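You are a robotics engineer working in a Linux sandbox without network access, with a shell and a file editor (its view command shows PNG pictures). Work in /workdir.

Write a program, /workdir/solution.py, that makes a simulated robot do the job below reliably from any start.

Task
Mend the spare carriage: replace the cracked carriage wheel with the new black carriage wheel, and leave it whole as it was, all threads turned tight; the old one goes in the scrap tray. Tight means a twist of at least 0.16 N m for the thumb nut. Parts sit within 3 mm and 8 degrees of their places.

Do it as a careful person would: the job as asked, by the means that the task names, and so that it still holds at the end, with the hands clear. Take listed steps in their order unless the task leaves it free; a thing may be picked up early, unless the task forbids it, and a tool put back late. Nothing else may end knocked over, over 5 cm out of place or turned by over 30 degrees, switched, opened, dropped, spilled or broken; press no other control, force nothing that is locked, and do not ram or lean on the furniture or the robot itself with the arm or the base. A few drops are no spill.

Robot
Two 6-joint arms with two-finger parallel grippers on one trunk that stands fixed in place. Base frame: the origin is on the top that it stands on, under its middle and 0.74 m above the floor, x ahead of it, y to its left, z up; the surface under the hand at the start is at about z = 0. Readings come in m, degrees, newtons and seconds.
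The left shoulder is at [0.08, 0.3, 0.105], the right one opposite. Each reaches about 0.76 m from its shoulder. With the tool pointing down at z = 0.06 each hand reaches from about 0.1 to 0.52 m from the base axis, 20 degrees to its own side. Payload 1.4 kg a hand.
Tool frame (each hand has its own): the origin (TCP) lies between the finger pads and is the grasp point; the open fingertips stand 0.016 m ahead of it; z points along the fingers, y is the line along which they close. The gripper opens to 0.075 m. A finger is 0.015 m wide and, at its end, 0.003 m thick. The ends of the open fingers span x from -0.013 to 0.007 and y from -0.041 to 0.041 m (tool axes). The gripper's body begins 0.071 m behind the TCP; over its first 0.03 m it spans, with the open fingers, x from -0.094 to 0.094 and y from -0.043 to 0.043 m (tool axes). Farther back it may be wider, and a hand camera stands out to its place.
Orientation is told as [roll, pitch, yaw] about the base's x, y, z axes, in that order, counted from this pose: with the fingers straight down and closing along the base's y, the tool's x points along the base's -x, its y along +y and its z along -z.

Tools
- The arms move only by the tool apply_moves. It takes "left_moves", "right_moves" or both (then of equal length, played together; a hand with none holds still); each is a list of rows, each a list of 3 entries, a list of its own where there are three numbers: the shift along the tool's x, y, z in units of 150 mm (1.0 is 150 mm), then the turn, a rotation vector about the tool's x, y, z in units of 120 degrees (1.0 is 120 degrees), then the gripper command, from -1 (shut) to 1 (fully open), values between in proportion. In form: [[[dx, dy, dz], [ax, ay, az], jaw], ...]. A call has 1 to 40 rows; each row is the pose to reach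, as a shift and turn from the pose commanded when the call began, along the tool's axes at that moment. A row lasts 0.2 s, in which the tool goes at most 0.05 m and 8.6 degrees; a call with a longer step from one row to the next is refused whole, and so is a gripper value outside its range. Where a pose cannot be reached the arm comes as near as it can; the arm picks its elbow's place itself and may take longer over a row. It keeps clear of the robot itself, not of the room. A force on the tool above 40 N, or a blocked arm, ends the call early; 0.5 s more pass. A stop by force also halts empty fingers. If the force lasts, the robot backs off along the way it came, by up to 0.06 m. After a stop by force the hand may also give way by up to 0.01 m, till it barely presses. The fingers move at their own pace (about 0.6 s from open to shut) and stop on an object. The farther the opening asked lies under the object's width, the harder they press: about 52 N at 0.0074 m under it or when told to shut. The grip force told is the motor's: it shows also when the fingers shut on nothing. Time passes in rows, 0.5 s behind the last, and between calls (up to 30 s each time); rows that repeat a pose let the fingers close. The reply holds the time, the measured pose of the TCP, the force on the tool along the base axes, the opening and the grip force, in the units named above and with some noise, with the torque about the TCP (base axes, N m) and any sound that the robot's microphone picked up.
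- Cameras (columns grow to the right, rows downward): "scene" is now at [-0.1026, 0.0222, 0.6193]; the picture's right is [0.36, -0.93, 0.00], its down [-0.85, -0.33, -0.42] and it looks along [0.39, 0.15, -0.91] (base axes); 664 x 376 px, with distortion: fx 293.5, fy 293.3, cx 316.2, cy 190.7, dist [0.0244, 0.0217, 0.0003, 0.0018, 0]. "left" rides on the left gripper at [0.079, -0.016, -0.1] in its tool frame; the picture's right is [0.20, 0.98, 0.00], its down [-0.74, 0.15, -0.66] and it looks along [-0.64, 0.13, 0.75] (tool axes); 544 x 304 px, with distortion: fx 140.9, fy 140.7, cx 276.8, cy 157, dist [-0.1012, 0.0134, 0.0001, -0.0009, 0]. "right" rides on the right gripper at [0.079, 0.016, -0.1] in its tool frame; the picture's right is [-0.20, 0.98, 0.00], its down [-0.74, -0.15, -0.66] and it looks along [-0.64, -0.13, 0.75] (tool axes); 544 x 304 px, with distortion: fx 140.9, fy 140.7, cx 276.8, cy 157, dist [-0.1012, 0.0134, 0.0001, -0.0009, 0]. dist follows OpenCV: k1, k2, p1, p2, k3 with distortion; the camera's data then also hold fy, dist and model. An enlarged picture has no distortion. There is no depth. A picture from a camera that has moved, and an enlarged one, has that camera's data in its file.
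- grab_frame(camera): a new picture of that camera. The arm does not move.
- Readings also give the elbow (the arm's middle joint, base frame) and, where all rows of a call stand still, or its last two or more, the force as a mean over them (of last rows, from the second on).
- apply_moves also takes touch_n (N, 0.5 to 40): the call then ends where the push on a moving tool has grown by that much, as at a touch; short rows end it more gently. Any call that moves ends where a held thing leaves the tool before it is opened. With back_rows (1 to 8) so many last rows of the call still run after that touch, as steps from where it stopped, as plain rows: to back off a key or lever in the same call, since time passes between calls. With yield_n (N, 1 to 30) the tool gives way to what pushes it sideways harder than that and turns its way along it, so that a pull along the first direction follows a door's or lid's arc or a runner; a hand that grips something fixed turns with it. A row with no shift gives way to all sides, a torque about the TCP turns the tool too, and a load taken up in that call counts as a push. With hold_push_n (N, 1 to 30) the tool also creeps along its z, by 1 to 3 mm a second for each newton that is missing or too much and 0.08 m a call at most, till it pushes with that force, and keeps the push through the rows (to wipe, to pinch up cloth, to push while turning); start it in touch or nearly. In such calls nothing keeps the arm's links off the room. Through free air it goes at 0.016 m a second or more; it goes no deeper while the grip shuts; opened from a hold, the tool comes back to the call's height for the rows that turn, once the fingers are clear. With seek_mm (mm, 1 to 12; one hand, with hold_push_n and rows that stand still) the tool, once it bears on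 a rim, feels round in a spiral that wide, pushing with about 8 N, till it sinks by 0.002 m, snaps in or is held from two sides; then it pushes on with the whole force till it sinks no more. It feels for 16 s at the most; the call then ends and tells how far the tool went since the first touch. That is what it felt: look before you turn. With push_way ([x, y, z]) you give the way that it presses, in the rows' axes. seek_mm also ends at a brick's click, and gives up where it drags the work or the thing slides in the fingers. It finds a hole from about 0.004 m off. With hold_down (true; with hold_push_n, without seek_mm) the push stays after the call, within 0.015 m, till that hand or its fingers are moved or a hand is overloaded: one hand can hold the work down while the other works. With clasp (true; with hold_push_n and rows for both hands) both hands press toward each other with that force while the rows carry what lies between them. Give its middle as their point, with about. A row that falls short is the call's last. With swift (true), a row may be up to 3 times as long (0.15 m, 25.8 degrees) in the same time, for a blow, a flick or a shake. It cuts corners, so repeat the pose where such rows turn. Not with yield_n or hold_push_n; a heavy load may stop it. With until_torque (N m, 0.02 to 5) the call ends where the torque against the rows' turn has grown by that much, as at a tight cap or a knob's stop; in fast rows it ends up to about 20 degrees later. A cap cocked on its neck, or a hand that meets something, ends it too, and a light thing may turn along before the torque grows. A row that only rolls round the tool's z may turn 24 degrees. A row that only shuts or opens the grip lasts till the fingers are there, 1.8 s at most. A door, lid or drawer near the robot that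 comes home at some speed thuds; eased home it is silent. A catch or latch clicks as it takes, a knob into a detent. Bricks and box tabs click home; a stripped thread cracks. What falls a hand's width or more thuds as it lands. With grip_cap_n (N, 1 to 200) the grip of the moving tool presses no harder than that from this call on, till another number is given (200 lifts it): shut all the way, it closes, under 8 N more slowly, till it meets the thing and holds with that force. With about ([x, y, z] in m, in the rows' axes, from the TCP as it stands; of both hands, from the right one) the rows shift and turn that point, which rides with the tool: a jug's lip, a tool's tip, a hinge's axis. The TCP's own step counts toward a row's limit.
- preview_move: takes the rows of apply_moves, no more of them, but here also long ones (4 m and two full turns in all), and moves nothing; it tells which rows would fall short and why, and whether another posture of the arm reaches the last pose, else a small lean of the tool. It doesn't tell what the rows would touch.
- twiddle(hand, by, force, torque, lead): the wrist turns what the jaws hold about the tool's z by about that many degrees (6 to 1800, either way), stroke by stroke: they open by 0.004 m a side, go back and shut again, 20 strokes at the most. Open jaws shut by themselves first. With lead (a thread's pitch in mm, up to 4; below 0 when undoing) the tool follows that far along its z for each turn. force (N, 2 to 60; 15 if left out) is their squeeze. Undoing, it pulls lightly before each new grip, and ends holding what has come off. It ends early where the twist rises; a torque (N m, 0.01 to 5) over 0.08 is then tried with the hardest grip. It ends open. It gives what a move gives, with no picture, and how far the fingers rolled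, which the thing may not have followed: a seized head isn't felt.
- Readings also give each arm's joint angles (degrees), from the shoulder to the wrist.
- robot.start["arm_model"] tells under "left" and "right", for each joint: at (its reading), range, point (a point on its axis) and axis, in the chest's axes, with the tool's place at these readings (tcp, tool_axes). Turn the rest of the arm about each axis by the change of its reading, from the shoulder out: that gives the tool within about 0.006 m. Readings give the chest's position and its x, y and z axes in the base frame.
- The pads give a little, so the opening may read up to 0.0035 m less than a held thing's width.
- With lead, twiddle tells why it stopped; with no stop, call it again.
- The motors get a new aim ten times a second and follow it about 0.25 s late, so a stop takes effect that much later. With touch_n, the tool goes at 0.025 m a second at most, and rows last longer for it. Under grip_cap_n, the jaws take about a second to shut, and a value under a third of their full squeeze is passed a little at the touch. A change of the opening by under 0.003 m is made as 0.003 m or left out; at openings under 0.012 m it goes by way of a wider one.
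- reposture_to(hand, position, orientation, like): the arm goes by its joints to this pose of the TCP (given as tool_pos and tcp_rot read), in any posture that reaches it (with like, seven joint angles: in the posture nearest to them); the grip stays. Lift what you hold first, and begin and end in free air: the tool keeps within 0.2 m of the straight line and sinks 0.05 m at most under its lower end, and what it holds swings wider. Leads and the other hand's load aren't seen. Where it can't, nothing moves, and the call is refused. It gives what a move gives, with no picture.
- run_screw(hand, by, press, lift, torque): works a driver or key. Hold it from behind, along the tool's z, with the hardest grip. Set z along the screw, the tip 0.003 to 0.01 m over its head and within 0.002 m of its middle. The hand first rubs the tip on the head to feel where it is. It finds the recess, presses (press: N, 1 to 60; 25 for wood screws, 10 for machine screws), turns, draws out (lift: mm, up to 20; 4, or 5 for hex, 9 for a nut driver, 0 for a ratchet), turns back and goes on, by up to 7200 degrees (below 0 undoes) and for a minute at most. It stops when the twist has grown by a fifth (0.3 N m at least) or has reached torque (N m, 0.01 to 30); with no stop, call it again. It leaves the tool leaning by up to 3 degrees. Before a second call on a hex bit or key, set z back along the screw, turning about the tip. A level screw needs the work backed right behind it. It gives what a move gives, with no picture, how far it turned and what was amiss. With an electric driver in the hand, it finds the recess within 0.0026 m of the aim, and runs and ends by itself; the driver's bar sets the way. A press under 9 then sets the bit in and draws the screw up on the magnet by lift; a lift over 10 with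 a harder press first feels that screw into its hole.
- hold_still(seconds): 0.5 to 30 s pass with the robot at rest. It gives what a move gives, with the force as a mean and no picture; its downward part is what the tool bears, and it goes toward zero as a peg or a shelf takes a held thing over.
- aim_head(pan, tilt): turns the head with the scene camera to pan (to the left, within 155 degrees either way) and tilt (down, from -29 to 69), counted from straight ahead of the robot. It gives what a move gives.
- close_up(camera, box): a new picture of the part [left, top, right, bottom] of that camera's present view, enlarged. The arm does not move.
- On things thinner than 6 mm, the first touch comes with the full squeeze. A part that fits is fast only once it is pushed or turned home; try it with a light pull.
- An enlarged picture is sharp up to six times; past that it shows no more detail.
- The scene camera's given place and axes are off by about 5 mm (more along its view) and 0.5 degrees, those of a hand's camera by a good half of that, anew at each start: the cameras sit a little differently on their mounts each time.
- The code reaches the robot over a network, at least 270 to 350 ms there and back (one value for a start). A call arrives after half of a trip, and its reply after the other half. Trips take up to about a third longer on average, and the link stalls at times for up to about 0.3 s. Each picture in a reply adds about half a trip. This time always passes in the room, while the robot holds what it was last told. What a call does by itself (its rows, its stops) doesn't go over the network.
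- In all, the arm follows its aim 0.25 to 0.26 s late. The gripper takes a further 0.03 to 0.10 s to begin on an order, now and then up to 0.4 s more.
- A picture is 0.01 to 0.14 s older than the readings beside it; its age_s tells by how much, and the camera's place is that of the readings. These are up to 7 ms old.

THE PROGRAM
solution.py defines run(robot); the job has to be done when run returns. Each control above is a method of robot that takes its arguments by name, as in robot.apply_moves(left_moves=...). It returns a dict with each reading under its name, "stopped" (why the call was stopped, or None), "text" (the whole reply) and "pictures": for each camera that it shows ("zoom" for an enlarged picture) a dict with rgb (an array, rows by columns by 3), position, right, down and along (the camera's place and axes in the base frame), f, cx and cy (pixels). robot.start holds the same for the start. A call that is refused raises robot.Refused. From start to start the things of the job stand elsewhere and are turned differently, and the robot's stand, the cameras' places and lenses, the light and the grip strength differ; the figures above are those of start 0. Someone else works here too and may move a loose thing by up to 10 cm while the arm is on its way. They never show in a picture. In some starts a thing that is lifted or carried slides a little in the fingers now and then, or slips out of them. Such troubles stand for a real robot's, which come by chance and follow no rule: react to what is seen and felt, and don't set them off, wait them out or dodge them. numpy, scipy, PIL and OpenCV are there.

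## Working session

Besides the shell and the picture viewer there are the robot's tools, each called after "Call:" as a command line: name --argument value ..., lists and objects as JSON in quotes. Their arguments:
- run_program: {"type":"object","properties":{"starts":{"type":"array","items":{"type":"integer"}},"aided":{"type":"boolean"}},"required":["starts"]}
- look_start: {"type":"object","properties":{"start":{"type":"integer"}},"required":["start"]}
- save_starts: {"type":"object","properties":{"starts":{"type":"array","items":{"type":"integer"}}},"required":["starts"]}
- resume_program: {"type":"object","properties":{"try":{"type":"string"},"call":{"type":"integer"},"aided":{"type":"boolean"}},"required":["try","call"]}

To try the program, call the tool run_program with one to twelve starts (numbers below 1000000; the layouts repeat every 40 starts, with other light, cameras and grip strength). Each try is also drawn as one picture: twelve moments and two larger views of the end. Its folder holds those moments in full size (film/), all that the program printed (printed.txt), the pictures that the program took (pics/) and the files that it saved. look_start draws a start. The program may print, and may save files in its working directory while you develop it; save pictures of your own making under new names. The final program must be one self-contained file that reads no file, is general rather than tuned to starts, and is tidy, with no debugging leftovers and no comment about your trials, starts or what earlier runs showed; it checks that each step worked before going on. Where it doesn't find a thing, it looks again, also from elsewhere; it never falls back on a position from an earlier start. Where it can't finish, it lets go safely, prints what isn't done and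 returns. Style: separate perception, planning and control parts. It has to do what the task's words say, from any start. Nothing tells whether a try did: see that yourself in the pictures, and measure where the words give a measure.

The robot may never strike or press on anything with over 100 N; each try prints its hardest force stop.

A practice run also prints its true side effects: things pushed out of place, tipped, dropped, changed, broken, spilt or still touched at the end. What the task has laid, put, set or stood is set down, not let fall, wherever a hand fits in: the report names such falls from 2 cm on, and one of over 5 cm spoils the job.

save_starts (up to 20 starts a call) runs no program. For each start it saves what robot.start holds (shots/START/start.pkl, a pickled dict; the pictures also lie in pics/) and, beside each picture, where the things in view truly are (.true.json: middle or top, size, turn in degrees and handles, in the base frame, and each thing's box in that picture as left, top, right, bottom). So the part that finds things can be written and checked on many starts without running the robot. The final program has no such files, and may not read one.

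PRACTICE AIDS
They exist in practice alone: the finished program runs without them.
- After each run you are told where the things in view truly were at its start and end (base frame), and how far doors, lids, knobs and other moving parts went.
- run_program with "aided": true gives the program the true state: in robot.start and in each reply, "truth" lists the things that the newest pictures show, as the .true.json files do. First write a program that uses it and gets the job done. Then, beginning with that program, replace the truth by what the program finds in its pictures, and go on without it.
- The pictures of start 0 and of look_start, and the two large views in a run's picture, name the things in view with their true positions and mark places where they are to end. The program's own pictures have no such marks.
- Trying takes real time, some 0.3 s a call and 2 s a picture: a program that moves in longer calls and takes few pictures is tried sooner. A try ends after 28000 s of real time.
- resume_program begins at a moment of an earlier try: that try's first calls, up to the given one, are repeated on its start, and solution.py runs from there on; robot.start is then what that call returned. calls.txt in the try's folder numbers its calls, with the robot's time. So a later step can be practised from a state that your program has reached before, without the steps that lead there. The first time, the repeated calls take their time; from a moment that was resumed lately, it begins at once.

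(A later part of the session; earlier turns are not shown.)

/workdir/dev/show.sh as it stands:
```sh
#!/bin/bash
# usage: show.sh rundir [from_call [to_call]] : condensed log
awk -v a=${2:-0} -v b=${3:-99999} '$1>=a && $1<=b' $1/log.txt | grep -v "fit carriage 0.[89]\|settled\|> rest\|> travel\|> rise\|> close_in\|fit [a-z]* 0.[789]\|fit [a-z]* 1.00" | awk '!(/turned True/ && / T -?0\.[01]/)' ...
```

Call:
run_program --starts '[148,188,240,243,244,245,247,248,249,250,251,252]'

```text
start 148: the program ran to its end; ended at 1344 s after 597 calls; force stops 0; side effects: none; picture: runs/023_start148/film.png
truly, at the start (base frame, m): black carriage wheel middle [0.174, 0.288, 0.006], turned -167.0 degrees; wheel spacer middle [0.444, 0.238, 0.014], turned -135.0 degrees; wheel spacer middle [0.444, 0.238, 0.038], turned -135.0 degrees; black carriage wheel middle [0.444, 0.238, 0.026], turned -135.0 degrees; wheel spacer middle [0.371, 0.164, 0.014], turned -135.0 degrees; black carriage wheel middle [0.371, 0.164, 0.026], turned -135.0 degrees; top plate middle [0.38, 0.228, 0.058], turned -135.0 degrees; thumb nut middle [0.354, 0.255, 0.06], turned -135.0 degrees; thumb nut middle [0.444, 0.238, 0.06], turned -135.0 degrees; thumb nut middle [0.371, 0.164, 0.06], turned -135.0 degrees; cracked carriage wheel middle [0.354, 0.255, 0.026], turned -135.0 degrees; scrap tray top [0.563, 0.335, 0.004], turned -134.0 degrees; carriage plate middle [0.382, 0.226, 0.032], turned -135.0 degrees; scrap tray middle [0.563, 0.335, 0.015], turned -134.0 degrees; duct tape middle [0.233, -0.361, 0.024], turned -115.0 degrees; leaflet middle [0.532, 0.041, 0.133], turned -130.0 degrees
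truly, at the end (base frame, m): wheel spacer middle [0.354, 0.256, 0.014], turned -137.0 degrees; black carriage wheel middle [0.354, 0.255, 0.026], turned 175.0 degrees; black carriage wheel middle [0.444, 0.237, 0.026], turned -136.0 degrees; black carriage wheel middle [0.369, 0.164, 0.026], turned -136.0 degrees; top plate middle [0.38, 0.228, 0.058], turned -136.0 degrees; thumb nut middle [0.354, 0.255, 0.06], turned -77.0 degrees; thumb nut middle [0.444, 0.237, 0.06], turned -32.0 degrees; thumb nut middle [0.37, 0.164, 0.06], turned -32.0 degrees; cracked carriage wheel middle [0.56, 0.335, 0.01], turned -122.0 degrees; scrap tray top [0.564, 0.335, 0.004], turned -134.0 degrees; carriage plate middle [0.382, 0.226, 0.032], turned -136.0 degrees; duct tape middle [0.233, -0.361, 0.024], turned -115.0 degrees; leaflet middle [0.53, 0.042, 0.133], turned -131.0 degrees; scrap tray middle [0.564, 0.335, 0.015], turned -134.0 degrees
Trouble: the thumb nut is not where it was
The carriage is mended.

start 188: the program ran to its end; ended at 1253 s after 561 calls; force stops 0; side effects: none; picture: runs/023_start188/film.png
truly, at the start (base frame, m): black carriage wheel middle [0.174, 0.288, 0.006], turned -167.0 degrees; wheel spacer middle [0.444, 0.238, 0.014], turned -135.0 degrees; wheel spacer middle [0.444, 0.238, 0.038], turned -135.0 degrees; black carriage wheel middle [0.444, 0.238, 0.026], turned -135.0 degrees; wheel spacer middle [0.371, 0.164, 0.014], turned -135.0 degrees; wheel spacer middle [0.371, 0.164, 0.038], turned -135.0 degrees; black carriage wheel middle [0.371, 0.164, 0.026], turned -135.0 degrees; top plate middle [0.38, 0.228, 0.058], turned -135.0 degrees; thumb nut middle [0.354, 0.255, 0.06], turned -135.0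 degrees; thumb nut middle [0.444, 0.238, 0.06], turned -135.0 degrees; thumb nut middle [0.371, 0.164, 0.06], turned -135.0 degrees; cracked carriage wheel middle [0.354, 0.255, 0.026], turned -135.0 degrees; scrap tray top [0.563, 0.335, 0.004], turned -134.0 degrees; carriage plate middle [0.382, 0.226, 0.032], turned -135.0 degrees; scrap tray middle [0.563, 0.335, 0.015], turned -134.0 degrees; duct tape middle [0.233, -0.361, 0.024], turned -115.0 degrees
truly, at the end (base frame, m): wheel spacer middle [0.354, 0.255, 0.014], turned -135.0 degrees; black carriage wheel middle [0.354, 0.255, 0.026], turned -111.0 degrees; wheel spacer middle [0.444, 0.237, 0.014], turned -135.0 degrees; black carriage wheel middle [0.444, 0.237, 0.026], turned -135.0 degrees; black carriage wheel middle [0.369, 0.164, 0.026], turned -135.0 degrees; top plate middle [0.379, 0.228, 0.058], turned -136.0 degrees; thumb nut middle [0.354, 0.255, 0.06], turned -177.0 degrees; thumb nut middle [0.444, 0.237, 0.06], turned -77.0 degrees; thumb nut middle [0.37, 0.164, 0.06], turned -18.0 degrees; cracked carriage wheel middle [0.562, 0.336, 0.01], turned -121.0 degrees; scrap tray top [0.563, 0.335, 0.004], turned -134.0 degrees; carriage plate middle [0.382, 0.226, 0.032], turned -136.0 degrees; duct tape middle [0.233, -0.361, 0.024], turned -115.0 degrees; leaflet middle [0.529, 0.042, 0.133], turned -131.0 degrees; scrap tray middle [0.563, 0.335, 0.015], turned -134.0 degrees
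The carriage is mended.

start 240: the program ran to its end; ended at 1376 s after 590 calls; force stops 0; side effects: none; picture: runs/023_start240/film.png
truly, at the start (base frame, m): wheel spacer middle [0.32, -0.07, 0.014], turned -90.0 degrees; black carriage wheel middle [0.244, -0.195, 0.006], turned 102.0 degrees; wheel spacer middle [0.396, -0.018, 0.014], turned -90.0 degrees; wheel spacer middle [0.396, -0.018, 0.038], turned -90.0 degrees; black carriage wheel middle [0.396, -0.018, 0.026], turned -90.0 degrees; black carriage wheel middle [0.396, -0.122, 0.026], turned -90.0 degrees; top plate middle [0.358, -0.07, 0.058], turned -90.0 degrees; thumb nut middle [0.32, -0.07, 0.06], turned -90.0 degrees; thumb nut middle [0.396, -0.018, 0.06], turned -90.0 degrees; thumb nut middle [0.396, -0.122, 0.06], turned -90.0 degrees; cracked carriage wheel middle [0.32, -0.07, 0.026], turned -90.0 degrees; scrap tray top [0.383, 0.191, 0.004], turned -100.0 degrees; scrap tray middle [0.383, 0.191, 0.015], turned -100.0 degrees; carriage plate middle [0.36, -0.07, 0.032], turned -90.0 degrees; work gloves middle [0.654, 0.428, 0.013], turned -80.0 degrees; leaflet middle [0.618, -0.019, 0.133], turned -103.0 degrees
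truly, at the end (base frame, m): black carriage wheel middle [0.32, -0.069, 0.026], turned 127.0 degrees; wheel spacer middle [0.396, -0.019, 0.014], turned -90.0 degrees; wheel spacer middle [0.396, -0.019, 0.038], turned -90.0 degrees; black carriage wheel middle [0.396, -0.019, 0.026], turned -90.0 degrees; wheel spacer middle [0.395, -0.123, 0.038], turned -91.0 degrees; black carriage wheel middle [0.395, -0.123, 0.026], turned -91.0 degrees; top plate middle [0.357, -0.07, 0.058], turned -91.0 degrees; thumb nut middle [0.32, -0.069, 0.06], turned -93.0 degrees; thumb nut middle [0.397, -0.019, 0.06], turned -24.0 degrees; thumb nut middle [0.395, -0.123, 0.06], turned 52.0 degrees; cracked carriage wheel middle [0.384, 0.195, 0.01], turned -53.0 degrees; scrap tray top [0.384, 0.193, 0.004], turned -100.0 degrees; scrap tray middle [0.384, 0.193, 0.015], turned -100.0 degrees; carriage plate middle [0.36, -0.07, 0.032], turned -91.0 degrees
The carriage is mended.

start 243: the program ran to its end; ended at 1386 s after 597 calls; force stops 0; side effects: none; picture: runs/023_start243/film.png
truly, at the start (base frame, m): wheel spacer middle [0.32, -0.07, 0.014], turned -90.0 degrees; wheel spacer middle [0.32, -0.07, 0.038], turned -90.0 degrees; black carriage wheel middle [0.411, -0.322, 0.006], turned -146.0 degrees; wheel spacer middle [0.396, -0.018, 0.014], turned -90.0 degrees; wheel spacer middle [0.396, -0.018, 0.038], turned -90.0 degrees; black carriage wheel middle [0.396, -0.018, 0.026], turned -90.0 degrees; black carriage wheel middle [0.396, -0.122, 0.026], turned -90.0 degrees; top plate middle [0.358, -0.07, 0.058], turned -90.0 degrees; thumb nut middle [0.32, -0.07, 0.06], turned -90.0 degrees; thumb nut middle [0.396, -0.018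, 0.06], turned -90.0 degrees; thumb nut middle [0.396, -0.122, 0.06], turned -90.0 degrees; cracked carriage wheel middle [0.32, -0.07, 0.026], turned -90.0 degrees; scrap tray top [0.393, 0.186, 0.004], turned -115.0 degrees; scrap tray middle [0.393, 0.186, 0.015], turned -115.0 degrees; carriage plate middle [0.36, -0.07, 0.032], turned -90.0 degrees; work gloves middle [0.654, 0.428, 0.013], turned -80.0 degrees
truly, at the end (base frame, m): black carriage wheel middle [0.32, -0.07, 0.026], turned -102.0 degrees; wheel spacer middle [0.396, -0.019, 0.014], turned -91.0 degrees; wheel spacer middle [0.396, -0.019, 0.038], turned -91.0 degrees; black carriage wheel middle [0.396, -0.019, 0.026], turned -91.0 degrees; wheel spacer middle [0.395, -0.123, 0.038], turned -91.0 degrees; black carriage wheel middle [0.395, -0.123, 0.026], turned -91.0 degrees; top plate middle [0.357, -0.071, 0.058], turned -91.0 degrees; thumb nut middle [0.32, -0.07, 0.06], turned -71.0 degrees; thumb nut middle [0.397, -0.019, 0.06], turned -177.0 degrees; thumb nut middle [0.395, -0.123, 0.06], turned -54.0 degrees; cracked carriage wheel middle [0.38, 0.194, 0.01], turned -51.0 degrees; scrap tray top [0.393, 0.186, 0.004], turned -115.0 degrees; scrap tray middle [0.393, 0.186, 0.015], turned -115.0 degrees; carriage plate middle [0.36, -0.07, 0.032], turned -91.0 degrees
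The carriage is mended.

start 244: the program ran to its end; ended at 1261 s after 567 calls; force stops 0; side effects: none; picture: runs/023_start244/film.png
truly, at the start (base frame, m): black carriage wheel middle [0.227, 0.172, 0.006], turned -138.0 degrees; wheel spacer middle [0.444, 0.238, 0.014], turned -135.0 degrees; black carriage wheel middle [0.444, 0.238, 0.026], turned -135.0 degrees; wheel spacer middle [0.371, 0.164, 0.014], turned -135.0 degrees; wheel spacer middle [0.371, 0.164, 0.038], turned -135.0 degrees; black carriage wheel middle [0.371, 0.164, 0.026], turned -135.0 degrees; top plate middle [0.38, 0.228, 0.058], turned -135.0 degrees; thumb nut middle [0.354, 0.255, 0.06], turned -135.0 degrees; thumb nut middle [0.444, 0.238, 0.06], turned -135.0 degrees; thumb nut middle [0.371, 0.164, 0.06], turned -135.0 degrees; cracked carriage wheel middle [0.354, 0.255, 0.026], turned -135.0 degrees; scrap tray top [0.566, 0.431, 0.004], turned -131.0 degrees; carriage plate middle [0.382, 0.226, 0.032], turned -135.0 degrees; duct tape middle [0.233, -0.361, 0.024], turned -115.0 degrees; scrap tray middle [0.566, 0.431, 0.015], turned -131.0 degrees; leaflet middle [0.502, -0.023, 0.133], turned -131.0 degrees
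truly, at the end (base frame, m): wheel spacer middle [0.354, 0.255, 0.014], turned -135.0 degrees; black carriage wheel middle [0.354, 0.255, 0.026], turned -110.0 degrees; black carriage wheel middle [0.444, 0.237, 0.026], turned -136.0 degrees; black carriage wheel middle [0.369, 0.164, 0.026], turned -136.0 degrees; top plate middle [0.379, 0.228, 0.058], turned -136.0 degrees; thumb nut middle [0.354, 0.255, 0.06], turned -122.0 degrees; thumb nut middle [0.444, 0.237, 0.06], turned -123.0 degrees; thumb nut middle [0.369, 0.164, 0.06], turned -69.0 degrees; cracked carriage wheel middle [0.55, 0.412, 0.01], turned -82.0 degrees; scrap tray top [0.566, 0.431, 0.004], turned -131.0 degrees; duct tape middle [0.233, -0.361, 0.024], turned -115.0 degrees; carriage plate middle [0.382, 0.226, 0.032], turned -136.0 degrees; leaflet middle [0.502, -0.023, 0.133], turned -131.0 degrees
The carriage is mended.

start 245: the program ran to its end; ended at 1348 s after 587 calls; force stops 0; side effects: none; picture: runs/023_start245/film.png
truly, at the start (base frame, m): wheel spacer middle [0.389, 0.148, 0.014], turned -135.0 degrees; wheel spacer middle [0.389, 0.148, 0.038], turned -135.0 degrees; black carriage wheel middle [0.272, -0.039, 0.006], turned -33.0 degrees; wheel spacer middle [0.479, 0.132, 0.014], turned -135.0 degrees; black carriage wheel middle [0.479, 0.132, 0.026], turned -135.0 degrees; wheel spacer middle [0.406, 0.058, 0.014], turned -135.0 degrees; wheel spacer middle [0.406, 0.058, 0.038], turned -135.0 degrees; black carriage wheel middle [0.406, 0.058, 0.026], turned -135.0 degrees; top plate middle [0.416, 0.122, 0.058], turned -135.0 degrees; thumb nut middle [0.389, 0.148, 0.06], turned -135.0 degrees; thumb nut middle [0.479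, 0.132, 0.06], turned -135.0 degrees; thumb nut middle [0.406, 0.058, 0.06], turned -135.0 degrees; cracked carriage wheel middle [0.389, 0.148, 0.026], turned -135.0 degrees; scrap tray top [0.559, 0.273, 0.004], turned -108.0 degrees; scrap tray middle [0.559, 0.273, 0.015], turned -108.0 degrees; duct tape middle [0.269, -0.467, 0.024], turned -115.0 degrees
truly, at the end (base frame, m): wheel spacer middle [0.389, 0.148, 0.014], turned -136.0 degrees; black carriage wheel middle [0.389, 0.148, 0.026], turned -1.0 degrees; black carriage wheel middle [0.479, 0.131, 0.026], turned -136.0 degrees; wheel spacer middle [0.405, 0.058, 0.014], turned -136.0 degrees; wheel spacer middle [0.405, 0.058, 0.038], turned -136.0 degrees; black carriage wheel middle [0.405, 0.058, 0.026], turned -136.0 degrees; top plate middle [0.416, 0.121, 0.058], turned -136.0 degrees; thumb nut middle [0.389, 0.149, 0.06], turned -140.0 degrees; thumb nut middle [0.48, 0.131, 0.06], turned -91.0 degrees; thumb nut middle [0.405, 0.058, 0.06], turned -91.0 degrees; cracked carriage wheel middle [0.559, 0.273, 0.01], turned -112.0 degrees; scrap tray top [0.559, 0.273, 0.004], turned -108.0 degrees; duct tape middle [0.269, -0.467, 0.024], turned -115.0 degrees; carriage plate middle [0.417, 0.12, 0.032], turned -136.0 degrees; leaflet middle [0.585, -0.115, 0.133], turned -131.0 degrees; scrap tray middle [0.559, 0.273, 0.015], turned -108.0 degrees
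The carriage is mended.

start 247: the program ran to its end; ended at 1454 s after 688 calls; force stops 0; side effects: none; picture: runs/023_start247/film.png
truly, at the start (base frame, m): black carriage wheel middle [0.247, 0.195, 0.006], turned 36.0 degrees; wheel spacer middle [0.55, 0.202, 0.014], turned -135.0 degrees; black carriage wheel middle [0.55, 0.202, 0.026], turned -135.0 degrees; wheel spacer middle [0.477, 0.129, 0.014], turned -135.0 degrees; wheel spacer middle [0.477, 0.129, 0.038], turned -135.0 degrees; black carriage wheel middle [0.477, 0.129, 0.026], turned -135.0 degrees; top plate middle [0.486, 0.192, 0.058], turned -135.0 degrees; thumb nut middle [0.46, 0.219, 0.06], turned -135.0 degrees; thumb nut middle [0.55, 0.202, 0.06], turned -135.0 degrees; thumb nut middle [0.477, 0.129, 0.06], turned -135.0 degrees; cracked carriage wheel middle [0.46, 0.219, 0.026], turned -135.0 degrees; scrap tray top [0.638, 0.363, 0.004], turned -150.0 degrees; duct tape middle [0.339, -0.396, 0.024], turned -115.0 degrees; carriage plate middle [0.488, 0.191, 0.032], turned -135.0 degrees; scrap tray middle [0.638, 0.363, 0.015], turned -150.0 degrees; leaflet middle [0.707, 0.059, 0.133], turned -132.0 degrees
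truly, at the end (base frame, m): wheel spacer middle [0.46, 0.219, 0.014], turned -135.0 degrees; wheel spacer middle [0.46, 0.219, 0.038], turned -125.0 degrees; black carriage wheel middle [0.46, 0.219, 0.026], turned -5.0 degrees; black carriage wheel middle [0.55, 0.201, 0.026], turned -136.0 degrees; wheel spacer middle [0.476, 0.128, 0.038], turned -135.0 degrees; black carriage wheel middle [0.476, 0.128, 0.026], turned -135.0 degrees; top plate middle [0.486, 0.192, 0.058], turned -135.0 degrees; thumb nut middle [0.46, 0.219, 0.06], turned -114.0 degrees; thumb nut middle [0.55, 0.201, 0.06], turned -134.0 degrees; thumb nut middle [0.476, 0.128, 0.06], turned -47.0 degrees; cracked carriage wheel middle [0.646, 0.364, 0.01], turned -86.0 degrees; scrap tray top [0.638, 0.363, 0.004], turned -150.0 degrees; duct tape middle [0.339, -0.396, 0.024], turned -115.0 degrees; carriage plate middle [0.488, 0.19, 0.032], turned -135.0 degrees
Trouble: the new wheel is not where it was
The carriage is mended.

start 248: the program ran to its end; ended at 1287 s after 577 calls; force stops 0; side effects: none; picture: runs/023_start248/film.png
truly, at the start (base frame, m): wheel spacer middle [0.389, 0.148, 0.014], turned -135.0 degrees; wheel spacer middle [0.389, 0.148, 0.038], turned -135.0 degrees; black carriage wheel middle [0.349, -0.094, 0.006], turned 50.0 degrees; wheel spacer middle [0.479, 0.132, 0.014], turned -135.0 degrees; black carriage wheel middle [0.479, 0.132, 0.026], turned -135.0 degrees; wheel spacer middle [0.406, 0.058, 0.014], turned -135.0 degrees; wheel spacer middle [0.406, 0.058, 0.038], turned -135.0 degrees; black carriage wheel middle [0.406, 0.058, 0.026], turned -135.0 degrees; top plate middle [0.416, 0.122, 0.058], turned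 -135.0 degrees; thumb nut middle [0.389, 0.148, 0.06], turned -135.0 degrees; thumb nut middle [0.479, 0.132, 0.06], turned -135.0 degrees; thumb nut middle [0.406, 0.058, 0.06], turned -135.0 degrees; cracked carriage wheel middle [0.389, 0.148, 0.026], turned -135.0 degrees; scrap tray top [0.523, 0.364, 0.004], turned -91.0 degrees; scrap tray middle [0.523, 0.364, 0.015], turned -91.0 degrees; duct tape middle [0.269, -0.467, 0.024], turned -115.0 degrees
truly, at the end (base frame, m): wheel spacer middle [0.388, 0.149, 0.014], turned -135.0 degrees; black carriage wheel middle [0.388, 0.149, 0.026], turned 168.0 degrees; black carriage wheel middle [0.478, 0.131, 0.026], turned -135.0 degrees; wheel spacer middle [0.404, 0.058, 0.014], turned -136.0 degrees; wheel spacer middle [0.404, 0.058, 0.038], turned -136.0 degrees; black carriage wheel middle [0.404, 0.058, 0.026], turned -136.0 degrees; top plate middle [0.414, 0.122, 0.058], turned -135.0 degrees; thumb nut middle [0.388, 0.149, 0.06], turned -16.0 degrees; thumb nut middle [0.478, 0.131, 0.06], turned -44.0 degrees; thumb nut middle [0.405, 0.058, 0.06], turned -41.0 degrees; cracked carriage wheel middle [0.51, 0.364, 0.01], turned -96.0 degrees; scrap tray top [0.523, 0.364, 0.004], turned -91.0 degrees; duct tape middle [0.269, -0.467, 0.024], turned -115.0 degrees; carriage plate middle [0.416, 0.12, 0.032], turned -135.0 degrees; scrap tray middle [0.523, 0.364, 0.015], turned -91.0 degrees; leaflet middle [0.567, -0.084, 0.133], turned -134.0 degrees
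The carriage is mended.

start 249: the program ran to its end; ended at 1341 s after 590 calls; force stops 0; side effects: none; picture: runs/023_start249/film.png
truly, at the start (base frame, m): wheel spacer middle [0.389, 0.219, 0.014], turned -135.0 degrees; black carriage wheel middle [0.259, 0.119, 0.006], turned 148.0 degrees; wheel spacer middle [0.479, 0.202, 0.014], turned -135.0 degrees; black carriage wheel middle [0.479, 0.202, 0.026], turned -135.0 degrees; wheel spacer middle [0.406, 0.129, 0.014], turned -135.0 degrees; wheel spacer middle [0.406, 0.129, 0.038], turned -135.0 degrees; black carriage wheel middle [0.406, 0.129, 0.026], turned -135.0 degrees; top plate middle [0.416, 0.192, 0.058], turned -135.0 degrees; thumb nut middle [0.389, 0.219, 0.06], turned -135.0 degrees; thumb nut middle [0.479, 0.202, 0.06], turned -135.0 degrees; thumb nut middle [0.406, 0.129, 0.06], turned -135.0 degrees; cracked carriage wheel middle [0.389, 0.219, 0.026], turned -135.0 degrees; scrap tray top [0.548, 0.353, 0.004], turned -119.0 degrees; duct tape middle [0.269, -0.396, 0.024], turned -115.0 degrees; carriage plate middle [0.417, 0.191, 0.032], turned -135.0 degrees; scrap tray middle [0.548, 0.353, 0.015], turned -119.0 degrees
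truly, at the end (base frame, m): wheel spacer middle [0.389, 0.219, 0.014], turned -136.0 degrees; black carriage wheel middle [0.389, 0.219, 0.026], turned 175.0 degrees; black carriage wheel middle [0.479, 0.201, 0.026], turned -136.0 degrees; black carriage wheel middle [0.404, 0.129, 0.026], turned -136.0 degrees; top plate middle [0.415, 0.192, 0.058], turned -136.0 degrees; thumb nut middle [0.389, 0.219, 0.06], turned -118.0 degrees; thumb nut middle [0.479, 0.201, 0.06], turned -38.0 degrees; thumb nut middle [0.405, 0.129, 0.06], turned -35.0 degrees; cracked carriage wheel middle [0.548, 0.35, 0.01], turned -115.0 degrees; scrap tray top [0.548, 0.353, 0.004], turned -119.0 degrees; duct tape middle [0.269, -0.396, 0.024], turned -115.0 degrees; carriage plate middle [0.417, 0.191, 0.032], turned -136.0 degrees; scrap tray middle [0.548, 0.353, 0.015], turned -119.0 degrees
The carriage is mended.

start 250: the program ran to its end; ended at 1342 s after 608 calls; force stops 0; side effects: none; picture: runs/023_start250/film.png
truly, at the start (base frame, m): wheel spacer middle [0.32, -0.07, 0.014], turned -90.0 degrees; black carriage wheel middle [0.161, -0.082, 0.006], turned -37.0 degrees; wheel spacer middle [0.396, -0.018, 0.014], turned -90.0 degrees; wheel spacer middle [0.396, -0.018, 0.038], turned -90.0 degrees; black carriage wheel middle [0.396, -0.018, 0.026], turned -90.0 degrees; black carriage wheel middle [0.396, -0.122, 0.026], turned -90.0 degrees; top plate middle [0.358, -0.07, 0.058], turned -90.0 degrees; thumb nut middle [0.32, -0.07, 0.06], turned -90.0 degrees; thumb nut middle [0.396, -0.018, 0.06], turned -90.0 degrees; thumb nut middle [0.396, -0.122, 0.06], turned -90.0 degrees; cracked carriage wheel middle [0.32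, -0.07, 0.026], turned -90.0 degrees; scrap tray top [0.403, 0.198, 0.004], turned -79.0 degrees; scrap tray middle [0.403, 0.198, 0.015], turned -79.0 degrees; leaflet middle [0.568, -0.158, 0.133], turned -95.0 degrees; carriage plate middle [0.36, -0.07, 0.032], turned -90.0 degrees; work gloves middle [0.654, 0.428, 0.013], turned -80.0 degrees
truly, at the end (base frame, m): wheel spacer middle [0.32, -0.069, 0.014], turned -90.0 degrees; black carriage wheel middle [0.32, -0.069, 0.026], turned -36.0 degrees; wheel spacer middle [0.396, -0.019, 0.014], turned -91.0 degrees; wheel spacer middle [0.396, -0.019, 0.038], turned -91.0 degrees; black carriage wheel middle [0.396, -0.019, 0.026], turned -91.0 degrees; wheel spacer middle [0.395, -0.122, 0.038], turned -91.0 degrees; black carriage wheel middle [0.395, -0.122, 0.026], turned -91.0 degrees; top plate middle [0.358, -0.07, 0.058], turned -91.0 degrees; thumb nut middle [0.32, -0.069, 0.06], turned -28.0 degrees; thumb nut middle [0.397, -0.018, 0.06], turned 41.0 degrees; thumb nut middle [0.395, -0.122, 0.06], turned 37.0 degrees; cracked carriage wheel middle [0.405, 0.2, 0.01], turned -50.0 degrees; scrap tray top [0.403, 0.198, 0.004], turned -79.0 degrees; scrap tray middle [0.403, 0.198, 0.015], turned -79.0 degrees; leaflet middle [0.568, -0.158, 0.133], turned -95.0 degrees; carriage plate middle [0.36, -0.07, 0.032], turned -91.0 degrees
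Trouble: something is in the way of the spacer
Trouble: the new wheel is not where it was
The carriage is mended.

start 251: the program ran to its end; ended at 1334 s after 621 calls; force stops 0; side effects: none; picture: runs/023_start251/film.png
truly, at the start (base frame, m): black carriage wheel middle [0.326, -0.009, 0.006], turned 169.0 degrees; wheel spacer middle [0.479, 0.132, 0.014], turned -135.0 degrees; black carriage wheel middle [0.479, 0.132, 0.026], turned -135.0 degrees; wheel spacer middle [0.406, 0.058, 0.014], turned -135.0 degrees; wheel spacer middle [0.406, 0.058, 0.038], turned -135.0 degrees; black carriage wheel middle [0.406, 0.058, 0.026], turned -135.0 degrees; top plate middle [0.416, 0.122, 0.058], turned -135.0 degrees; thumb nut middle [0.389, 0.148, 0.06], turned -135.0 degrees; thumb nut middle [0.479, 0.132, 0.06], turned -135.0 degrees; thumb nut middle [0.406, 0.058, 0.06], turned -135.0 degrees; cracked carriage wheel middle [0.389, 0.148, 0.026], turned -135.0 degrees; scrap tray top [0.621, 0.228, 0.004], turned -147.0 degrees; carriage plate middle [0.417, 0.12, 0.032], turned -135.0 degrees; duct tape middle [0.269, -0.467, 0.024], turned -115.0 degrees; scrap tray middle [0.621, 0.228, 0.015], turned -147.0 degrees; leaflet middle [0.637, -0.086, 0.133], turned -130.0 degrees
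truly, at the end (base frame, m): wheel spacer middle [0.389, 0.149, 0.014], turned -137.0 degrees; black carriage wheel middle [0.39, 0.149, 0.026], turned -167.0 degrees; black carriage wheel middle [0.479, 0.131, 0.026], turned -136.0 degrees; wheel spacer middle [0.404, 0.058, 0.014], turned -136.0 degrees; wheel spacer middle [0.404, 0.058, 0.038], turned -136.0 degrees; black carriage wheel middle [0.404, 0.058, 0.026], turned -136.0 degrees; top plate middle [0.415, 0.122, 0.058], turned -136.0 degrees; thumb nut middle [0.389, 0.149, 0.06], turned -48.0 degrees; thumb nut middle [0.48, 0.131, 0.06], turned -143.0 degrees; thumb nut middle [0.405, 0.058, 0.06], turned -119.0 degrees; cracked carriage wheel middle [0.638, 0.213, 0.01], turned -118.0 degrees; scrap tray top [0.621, 0.228, 0.004], turned -147.0 degrees; duct tape middle [0.269, -0.467, 0.024], turned -115.0 degrees; carriage plate middle [0.417, 0.12, 0.032], turned -136.0 degrees
The carriage is mended.

start 252: the program ran to its end; ended at 1422 s after 611 calls; force stops 0; side effects: none; picture: runs/023_start252/film.png
truly, at the start (base frame, m): black carriage wheel middle [0.448, 0.313, 0.006], turned 150.0 degrees; wheel spacer middle [0.409, 0.202, 0.014], turned -135.0 degrees; wheel spacer middle [0.409, 0.202, 0.038], turned -135.0 degrees; black carriage wheel middle [0.409, 0.202, 0.026], turned -135.0 degrees; wheel spacer middle [0.335, 0.129, 0.014], turned -135.0 degrees; wheel spacer middle [0.335, 0.129, 0.038], turned -135.0 degrees; black carriage wheel middle [0.335, 0.129, 0.026], turned -135.0 degrees; top plate middle [0.345, 0.192, 0.058], turned -135.0 degrees; thumb nut middle [0.318, 0.219, 0.06], turned -135.0 degrees; thumb nut middle [0.409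, 0.202, 0.06], turned -135.0 degrees; thumb nut middle [0.335, 0.129, 0.06], turned -135.0 degrees; cracked carriage wheel middle [0.318, 0.219, 0.026], turned -135.0 degrees; scrap tray top [0.586, 0.39, 0.004], turned -121.0 degrees; carriage plate middle [0.346, 0.191, 0.032], turned -135.0 degrees; scrap tray middle [0.586, 0.39, 0.015], turned -121.0 degrees; leaflet middle [0.491, 0.019, 0.133], turned -142.0 degrees
truly, at the end (base frame, m): wheel spacer middle [0.318, 0.219, 0.014], turned -134.0 degrees; wheel spacer middle [0.318, 0.22, 0.038], turned -119.0 degrees; black carriage wheel middle [0.318, 0.22, 0.026], turned 129.0 degrees; black carriage wheel middle [0.408, 0.201, 0.026], turned -136.0 degrees; wheel spacer middle [0.334, 0.129, 0.038], turned -135.0 degrees; black carriage wheel middle [0.334, 0.129, 0.026], turned -135.0 degrees; top plate middle [0.344, 0.192, 0.058], turned -136.0 degrees; thumb nut middle [0.318, 0.219, 0.06], turned -88.0 degrees; thumb nut middle [0.409, 0.201, 0.06], turned -58.0 degrees; thumb nut middle [0.334, 0.129, 0.06], turned -39.0 degrees; cracked carriage wheel middle [0.587, 0.388, 0.01], turned -104.0 degrees; scrap tray top [0.586, 0.39, 0.004], turned -121.0 degrees; carriage plate middle [0.346, 0.191, 0.032], turned -136.0 degrees; duct tape middle [0.198, -0.396, 0.024], turned -115.0 degrees; leaflet middle [0.491, 0.019, 0.133], turned -142.0 degrees; scrap tray middle [0.586, 0.39, 0.015], turned -121.0 degrees
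The carriage is mended.
```

```bash
cd /workdir; ls runs/023_start148 | grep -v "^f0" | head -20; dev/show.sh runs/023_start250 235 275 | cut -c1-220; grep -n "TROUBLE" runs/023_start250/log.txt
```

```text
calls.txt
film
film.png
log.txt
pics
printed.txt
room0012.png
room0027.png
sends.txt
solution.py
survey.pkl
 237 521.8 !! TROUBLE something is in the way of the spacer
 237 521.8 > recover right
 239 525.6 > recover left
 239 525.6 > remove spacer(hand 0.0)
 239 525.6 > set_down right [250.0 -210.0 0.0 h25 t0.0] table
 241 528.9 hold [-2.2 -0.0 18.9 h180 t1.7] part [-112.8 -139.2 44.0 h24 t0.3] o 14.5 F [2.5, 2.4, 1.5]
 246 538.9 released [250.4 -209.8 0.3 h26 t0.2] tool [248.5 -210.5 18.0 h-155 t1.9] F [1.3, -0.4, 1.3] T 0.05 o 32.6
 248 540.5 > scrap cracked wheel(carriage 0.0)
 250 548.9 > take left cracked wheel(carriage 0.0) T(cost 0.4 lean 10 end [407.8 201.0 4.0 h-16 t0.0])
 262 571.0 height 38.7 read 41.9
 264 573.5 height 44.2 read 48.0
 264 573.5 pulled True tool [324.3 -68.4 44.4 h126 t10.2] F [-1.2, 1.8, -2.5] T 0.03 o 35.6
 265 578.4 > set_down left [407.8 201.0 4.0 h-16 t0.0] tray
 267 583.8 hold [-1.2 -0.0 18.1 h180 t10.3] part [45.6 272.3 48.3 h-17 t0.3] o 35.6 F [-5.6, 1.0, -1.3]
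 274 596.0 released [406.7 207.6 3.1 h-15 t0.4] tool [405.8 207.2 21.9 h165 t9.9] F [0.2, 0.0, 0.3] T -0.04 o 53.7
256: 237  521.8  !! TROUBLE something is in the way of the spacer
306: 280  610.4  !! TROUBLE the new wheel is not where it was
```

```bash
cd /workdir && grep -A130 "TROUBLE the new" runs/023_start247/log.txt | grep -v "fit newwheelX\|> travel\|> rest" | cut -c1-190 | head -90
```

```text
 301  626.2  !! TROUBLE the new wheel is not where it was
 301  626.2  > recover left
 301  626.2  > recover right
 301  626.2  > install  new wheel(lost 0.0)
 301  626.2    > look_for left new wheel(lost 0.0) 0.06 [239.0 189.6 112.0 h148 t10.0]
 307  629.0      seek new wheel [237.  190.9   0. ] 0.06 -> (array([212.8, 245. ,   8.7]), [0.01, 0.0, 1.0]) TRUTH []
 307  629.0    looked new wheel(table 0.0) [212.7 245.0 0.0 h-112 t0.0]
 307  629.0    > take left new wheel(table 0.0) T(cost 0.3 lean 5 end [447.4 216.4 20.0 h-12 t0.0])
 307  629.0      > close_in left new wheel(table 0.0) [-1.0 0.0 18.0 h180 t5.0] [212.7 245.0 0.0 h25 t0.0]
 309  637.9        fit newwheel 0.89 82 d [-1.6  0.7 -1.1] [-0.6 -0.3  0. ] sd [0.4 0.3 0.6] [0.8 0.9 0. ]
 311  640.2        fit newwheel 0.88 81 d [ 0.2 -0.2  0.3] [-0.8 -0.2 -0. ] sd [0.3 0.2 0.4] [0.5 0.6 0. ]
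 312  645.3        settled [2.  0.2 1.5] [-0.1 -0.6  0.1] sag [ 0.2 -0.1 -0.5  0.3  0.1  0.1]
 313  645.3        fit newwheel 0.80 74 d [ 0.3  1.7 -0.5] [-0.4 -0.1  0. ] sd [0.3 0.2 0.3] [0.4 0.5 0. ]
 314  649.5        settled [0.4 0.2 0.3] [ 0.  -0.1 -0.1] sag [ 0.2 -0.1 -0.5  0.3  0.1  0.1]
 316  650.8      fit newwheel 0.83 65 d [-0.6  0.   0.2] [0.  0.4 0. ] sd [0.4 0.1 0.4] [0.5 0.5 0. ]
 317  653.8    > fit_on left [447.4 216.4 20.0 h-12 t0.0]
 319  657.5      fit carriage 0.99 163 d [ 1.5  0.2 -0.4] [-0.1  0.  -0. ] sd [0.3 0.1 0.4] [0.5 0.4 0.2]
 320  657.5      fit newwheel 0.99 77 d [-0.1  0.   0.1] [0.  0.1 0. ] sd [0.3 0.1 0.3] [0.4 0.4 0. ]
 320  657.5      hold [-0.0 -0.0 18.0 h-180 t5.6] part [-41.3 -2.1 78.4 h32 t0.2] o 35.3 F [-6.3, 1.3, -2.5]
 321  662.5      settled [ 0.8 -0.6 -0.2] [-0.  -0.3 -0.1] sag [ 0.2 -0.  -0.6  0.4  0.1  0.1]
 322  662.5      fit carriage 0.99 164 d [-0.7  0.4 -0.1] [-0.1  0.1  0.1] sd [0.3 0.1 0.4] [0.5 0.4 0.2]
 323  662.5      fit newwheel 0.97 75 d [ 0.   0.1 -0. ] [ 0.2 -0.  -0. ] sd [0.3 0.1 0.3] [0.4 0.4 0. ]
 323  662.5      hold [-0.1 -0.0 18.0 h-180 t5.6] part [-38.3 -0.2 70.9 h32 t0.4] o 35.3 F [-1.5, 0.4, -0.5]
 324  668.7      pressed None tool [448.2 216.4 75.4 h168 t5.7] F [1.3, 0.7, 0.4] T 0.02 o 35.3
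 325  668.7      fit carriage 0.95 169 d [ 0.  -0.   0.1] [-0.  -0.2 -0. ] sd [0.3 0.1 0.4] [0.4 0.4 0.2]
 326  668.7      fit newwheel 0.99 77 d [-0.  0.  0.] [ 0.1  0.1 -0. ] sd [0.3 0.1 0.3] [0.4 0.4 0. ]
 326  668.7      hold [-0.1 -0.0 18.0 h-180 t5.7] part [-39.4 0.2 57.4 h32 t0.0] o 35.3 F [1.3, 0.7, 0.4]
 328  676.8      pressed None tool [447.6 216.0 38.6 h168 t5.8] F [1.6, 0.0, 1.6] T -0.03 o 35.3
 329  676.8      fit carriage 0.87 150 d [ 0.9 -0.2  0.4] [-0.4 -0.7 -0.1] sd [0.4 0.1 0.4] [0.3 0.5 0.2]
 330  676.8      fit newwheel 1.00 63 d [-0.   0.  -0.1] [ 0.   0.2 -0. ] sd [0.3 0.1 0.3] [0.4 0.4 0. ]
 330  676.8      hold [-0.1 -0.0 18.1 h-180 t5.9] part [-40.0 -0.5 20.2 h32 t0.1] o 35.3 F [1.6, 0.0, 1.6]
 332  680.3      released [447.5 216.3 20.3 h-12 t0.1] tool [446.8 216.4 38.5 h168 t5.6] F [-2.1, 0.4, -1.0] T 0.04 o 54.2
 332  680.3      > rise left 0.059
 334  683.5      fit carriage 0.99 203 d [ 1.4  0.  -0.6] [-0.1 -0.   0.1] sd [0.3 0.1 0.4] [0.4 0.4 0.2]
 335  683.5      fit newwheel 0.99 77 d [-0.  -0.1  0.1] [-0.1  0.1 -0. ] sd [0.2 0.2 0.4] [0.5 0.5 0. ]
 335  683.5      lift 0.098 believed 0.0
 335  683.5  > install  spacer(table 0.0)
 335  683.5    > take left spacer(table 0.0) T(cost 0.1 lean 5 end [448.3 216.4 32.0 h-12 t0.0])
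 335  683.5      > close_in left spacer(table 0.0) [-1.0 0.0 19.0 h180 t5.0] [311.9 148.5 0.0 h-31 t0.0]
 337  688.8        fit spacer 0.86 83 d [-1.7  0.1 -0.5] [-0.5  0.6 -0. ] sd [0.6 0.1 0.8] [0.7 0.9 0. ]
 339  691.0        fit spacer 0.93 89 d [-0.8  1.9  0.1] [-0.3  0.7  0. ] sd [0.3 0.1 0.4] [0.5 0.7 0. ]
 340  696.1        settled [-0.4 -1.4  0.5] [0.1 0.  0.1] sag [ 0.  -0.1 -0.5  0.3  0.   0. ]
 342  697.3      fit spacer 1.00 60 d [ 0.8 -0.   0.2] [-0.3  0.7 -0. ] sd [0.4 0.1 0.4] [0.6 0.6 0. ]
 343  700.4    > fit_on left [448.3 216.4 32.0 h-12 t0.0]
 345  704.0      fit carriage 0.98 229 d [-1.6  0.4 -0.5] [0.  0.2 0.2] sd [0.2 0.1 0.3] [0.3 0.3 0.1]
 346  704.0      fit spacer 0.95 57 d [ 0. -0. -0.] [-0.2 -0.1 -0. ] sd [0.4 0.1 0.4] [0.6 0.7 0. ]
 346  704.0      hold [-1.5 -0.1 19.3 h180 t5.6] part [-41.4 2.3 85.2 h32 t1.0] o 14.3 F [4.0, -0.6, 1.9]
 347  709.3      settled [-0.9  1.2  2.1] [ 0.1 -0.1 -0. ] sag [ 0.1  0.1 -0.5  0.3  0.   0.1]
 348  709.3      fit carriage 0.99 230 d [ 0.7 -0.3  0.2] [ 0.2  0.1 -0.2] sd [0.2 0.1 0.3] [0.3 0.3 0.1]
 349  709.3      fit spacer 0.95 57 d [ 0.1  0.  -0.1] [-0.2  0.2  0. ] sd [0.4 0.1 0.4] [0.6 0.7 0. ]
 349  709.3      hold [-1.6 -0.1 19.4 h180 t5.8] part [-42.2 0.6 72.9 h32 t0.2] o 14.3 F [-1.0, -0.3, 0.0]
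 350  715.6      pressed None tool [442.8 216.9 84.2 h168 t5.6] F [2.3, -0.6, 3.5] T 0.01 o 14.0
 351  715.6      fit carriage 0.99 223 d [ 0.4 -0.9 -0.4] [ 0.1  0.1 -0.2] sd [0.2 0.1 0.3] [0.3 0.3 0.1]
 352  715.6      fit spacer 0.98 56 d [-0.   0.   0.1] [-0.1 -0.4 -0. ] sd [0.4 0.2 0.4] [0.7 0.7 0. ]
 352  715.6      hold [-1.5 -0.0 19.3 h180 t5.4] part [-43.4 -1.5 65.1 h32 t0.2] o 14.0 F [2.3, -0.6, 3.5]
 353  721.8      pressed None tool [448.5 216.3 84.6 h168 t6.2] F [0.6, 0.2, 3.0] T 0.06 o 14.0
 354  721.8      fit carriage 0.99 224 d [-0.3  0.6 -0.2] [0.1 0.  0.1] sd [0.2 0.1 0.3] [0.3 0.3 0.1]
 355  721.8      fit spacer 0.93 53 d [ 0.1  0.  -0.1] [-0.  0.  0.] sd [0.4 0.2 0.4] [0.7 0.7 0. ]
 355  721.8      hold [-1.5 -0.1 19.4 h180 t5.4] part [-38.2 1.3 65.3 h32 t0.8] o 14.0 F [0.6, 0.2, 3.0]
 356  728.0      pressed None tool [448.5 215.4 84.5 h168 t6.4] F [1.7, -0.2, 4.7] T 0.0 o 14.0
 357  728.0      fit carriage 0.99 228 d [-0.3  0.2 -0.2] [0.  0.1 0.1] sd [0.2 0.1 0.3] [0.3 0.3 0.1]
 358  728.0      fit spacer 0.91 52 d [-0.1  0.   0.1] [-0.3  0.2 -0. ] sd [0.4 0.2 0.4] [0.7 0.7 0. ]
 358  728.0      hold [-1.5 -0.1 19.3 h180 t5.6] part [-37.5 0.6 65.4 h32 t0.8] o 14.0 F [1.7, -0.2, 4.7]
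 359  734.3      pressed None tool [446.3 216.5 78.7 h168 t5.9] F [0.3, 0.5, -0.8] T 0.03 o 14.0
 360  734.3      fit carriage 0.99 224 d [0.1 0.1 0.2] [ 0.2  0.  -0. ] sd [0.2 0.1 0.3] [0.3 0.3 0.1]
 361  734.3      fit spacer 0.96 55 d [ 0.1  0.  -0.1] [-0.1 -0.1  0. ] sd [0.4 0.1 0.4] [0.7 0.9 0. ]
 361  734.3      hold [-1.5 -0.1 19.4 h180 t5.5] part [-40.1 -0.0 59.2 h32 t0.4] o 14.0 F [0.3, 0.5, -0.8]
 362  740.6      pressed None tool [446.6 216.5 69.2 h168 t5.4] F [4.5, -0.9, 2.3] T 0.02 o 14.0
 363  740.6      fit carriage 0.99 222 d [-0.3 -0.1  0. ] [0.1 0.1 0.1] sd [0.2 0.1 0.3] [0.2 0.3 0.1]
 364  740.6      fit spacer 0.94 31 d [-0.3 -0.   0.3] [ 0.  0. -0.] sd [0.6 0.2 0.5] [1.  2.4 0. ]
 364  740.6      hold [-1.3 0.0 19.1 h-180 t5.5] part [-40.0 0.1 50.1 h32 t0.3] o 14.0 F [4.5, -0.9, 2.3]
 366  747.0      pressed None tool [446.3 216.7 52.0 h168 t5.8] F [2.3, 0.1, 3.4] T -0.01 o 14.0
 367  747.0      fit carriage 0.95 174 d [ 0.5  0.4 -0.1] [ 0.2 -0.  -0. ] sd [0.2 0.1 0.3] [0.3 0.3 0.2]
 368  747.0      fit spacer 1.00 31 d [ 0.7  0.1 -0.7] [ 0.1 -0.1 -0. ] sd [0.7 0.2 1. ] [0.7 1.  0. ]
 368  747.0      hold [-1.9 -0.1 19.8 h-180 t5.4] part [-40.2 0.3 32.2 h32 t0.4] o 14.0 F [2.3, 0.1, 3.4]
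 370  750.5      released [448.0 216.3 32.3 h-12 t0.4] tool [446.0 216.7 52.2 h168 t5.8] F [-0.3, -1.1, 0.3] T 0.03 o 32.9
 370  750.5      > rise left 0.047
 372  753.4      fit carriage 0.98 226 d [ 0.9  1.  -0.1] [ 0.2 -0.2  0.1] sd [0.2 0.1 0.3] [0.3 0.3 0.1]
 373  753.4      fit spacer 0.97 56 d [-0.2  0.1  0.5] [-0.4  0.1  0. ] sd [0.2 0.2 0.6] [1.2 1.3 0. ]
 373  753.4      lift 0.474 believed 0.0
 373  753.4  > install  top plate(table 0.0)
 373  753.4    > take left top plate(table 0.0) T(cost 1.5 lean 20 end [477.1 188.1 44.0 h-44 t0.0])
 373  753.4      > close_in left top plate(table 0.0) [28.3 0.0 28.1 h180 t20.0] [330.2 351.1 0.0 h11 t0.0]
 375  757.8        fit topplate 1.00 161 d [-2.5  2.5  0.1] [0.4 0.2 0.3] sd [0.2 0.1 0.5] [0.3 0.5 0.2]
 377  759.9        fit topplate 1.00 158 d [-0.4 -0.9 -0.2] [ 0.2  0.4 -0.3] sd [0.2 0.1 0.4] [0.2 0.4 0.1]
 378  765.0        settled [-0.6  0.8 -0.5] [ 0.1 -0.1 -0.1] sag [ 0.1  0.1 -0.6  0.4  0.   0.2]
 380  766.2      fit topplate 0.99 150 d [ 1.8 -0.2  0.3] [0.3 0.1 0.3] sd [0.2 0.1 0.3] [0.2 0.3 0.1]
 381  769.2    > fit_on left [477.1 188.1 44.0 h-44 t0.0]
 383  772.8      fit carriage 0.95 207 d [ 0.7 -1.4  0.1] [-0.1  0.4 -0.2] sd [0.1 0.1 0.2] [0.2 0.3 0.1]
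 384  772.8      fit topplate 0.97 149 d [ 0.5  0.1 -0.8] [ 0.1 -0.6 -0. ] sd [0.2 0.1 0.3] [0.2 0.3 0.2]
```

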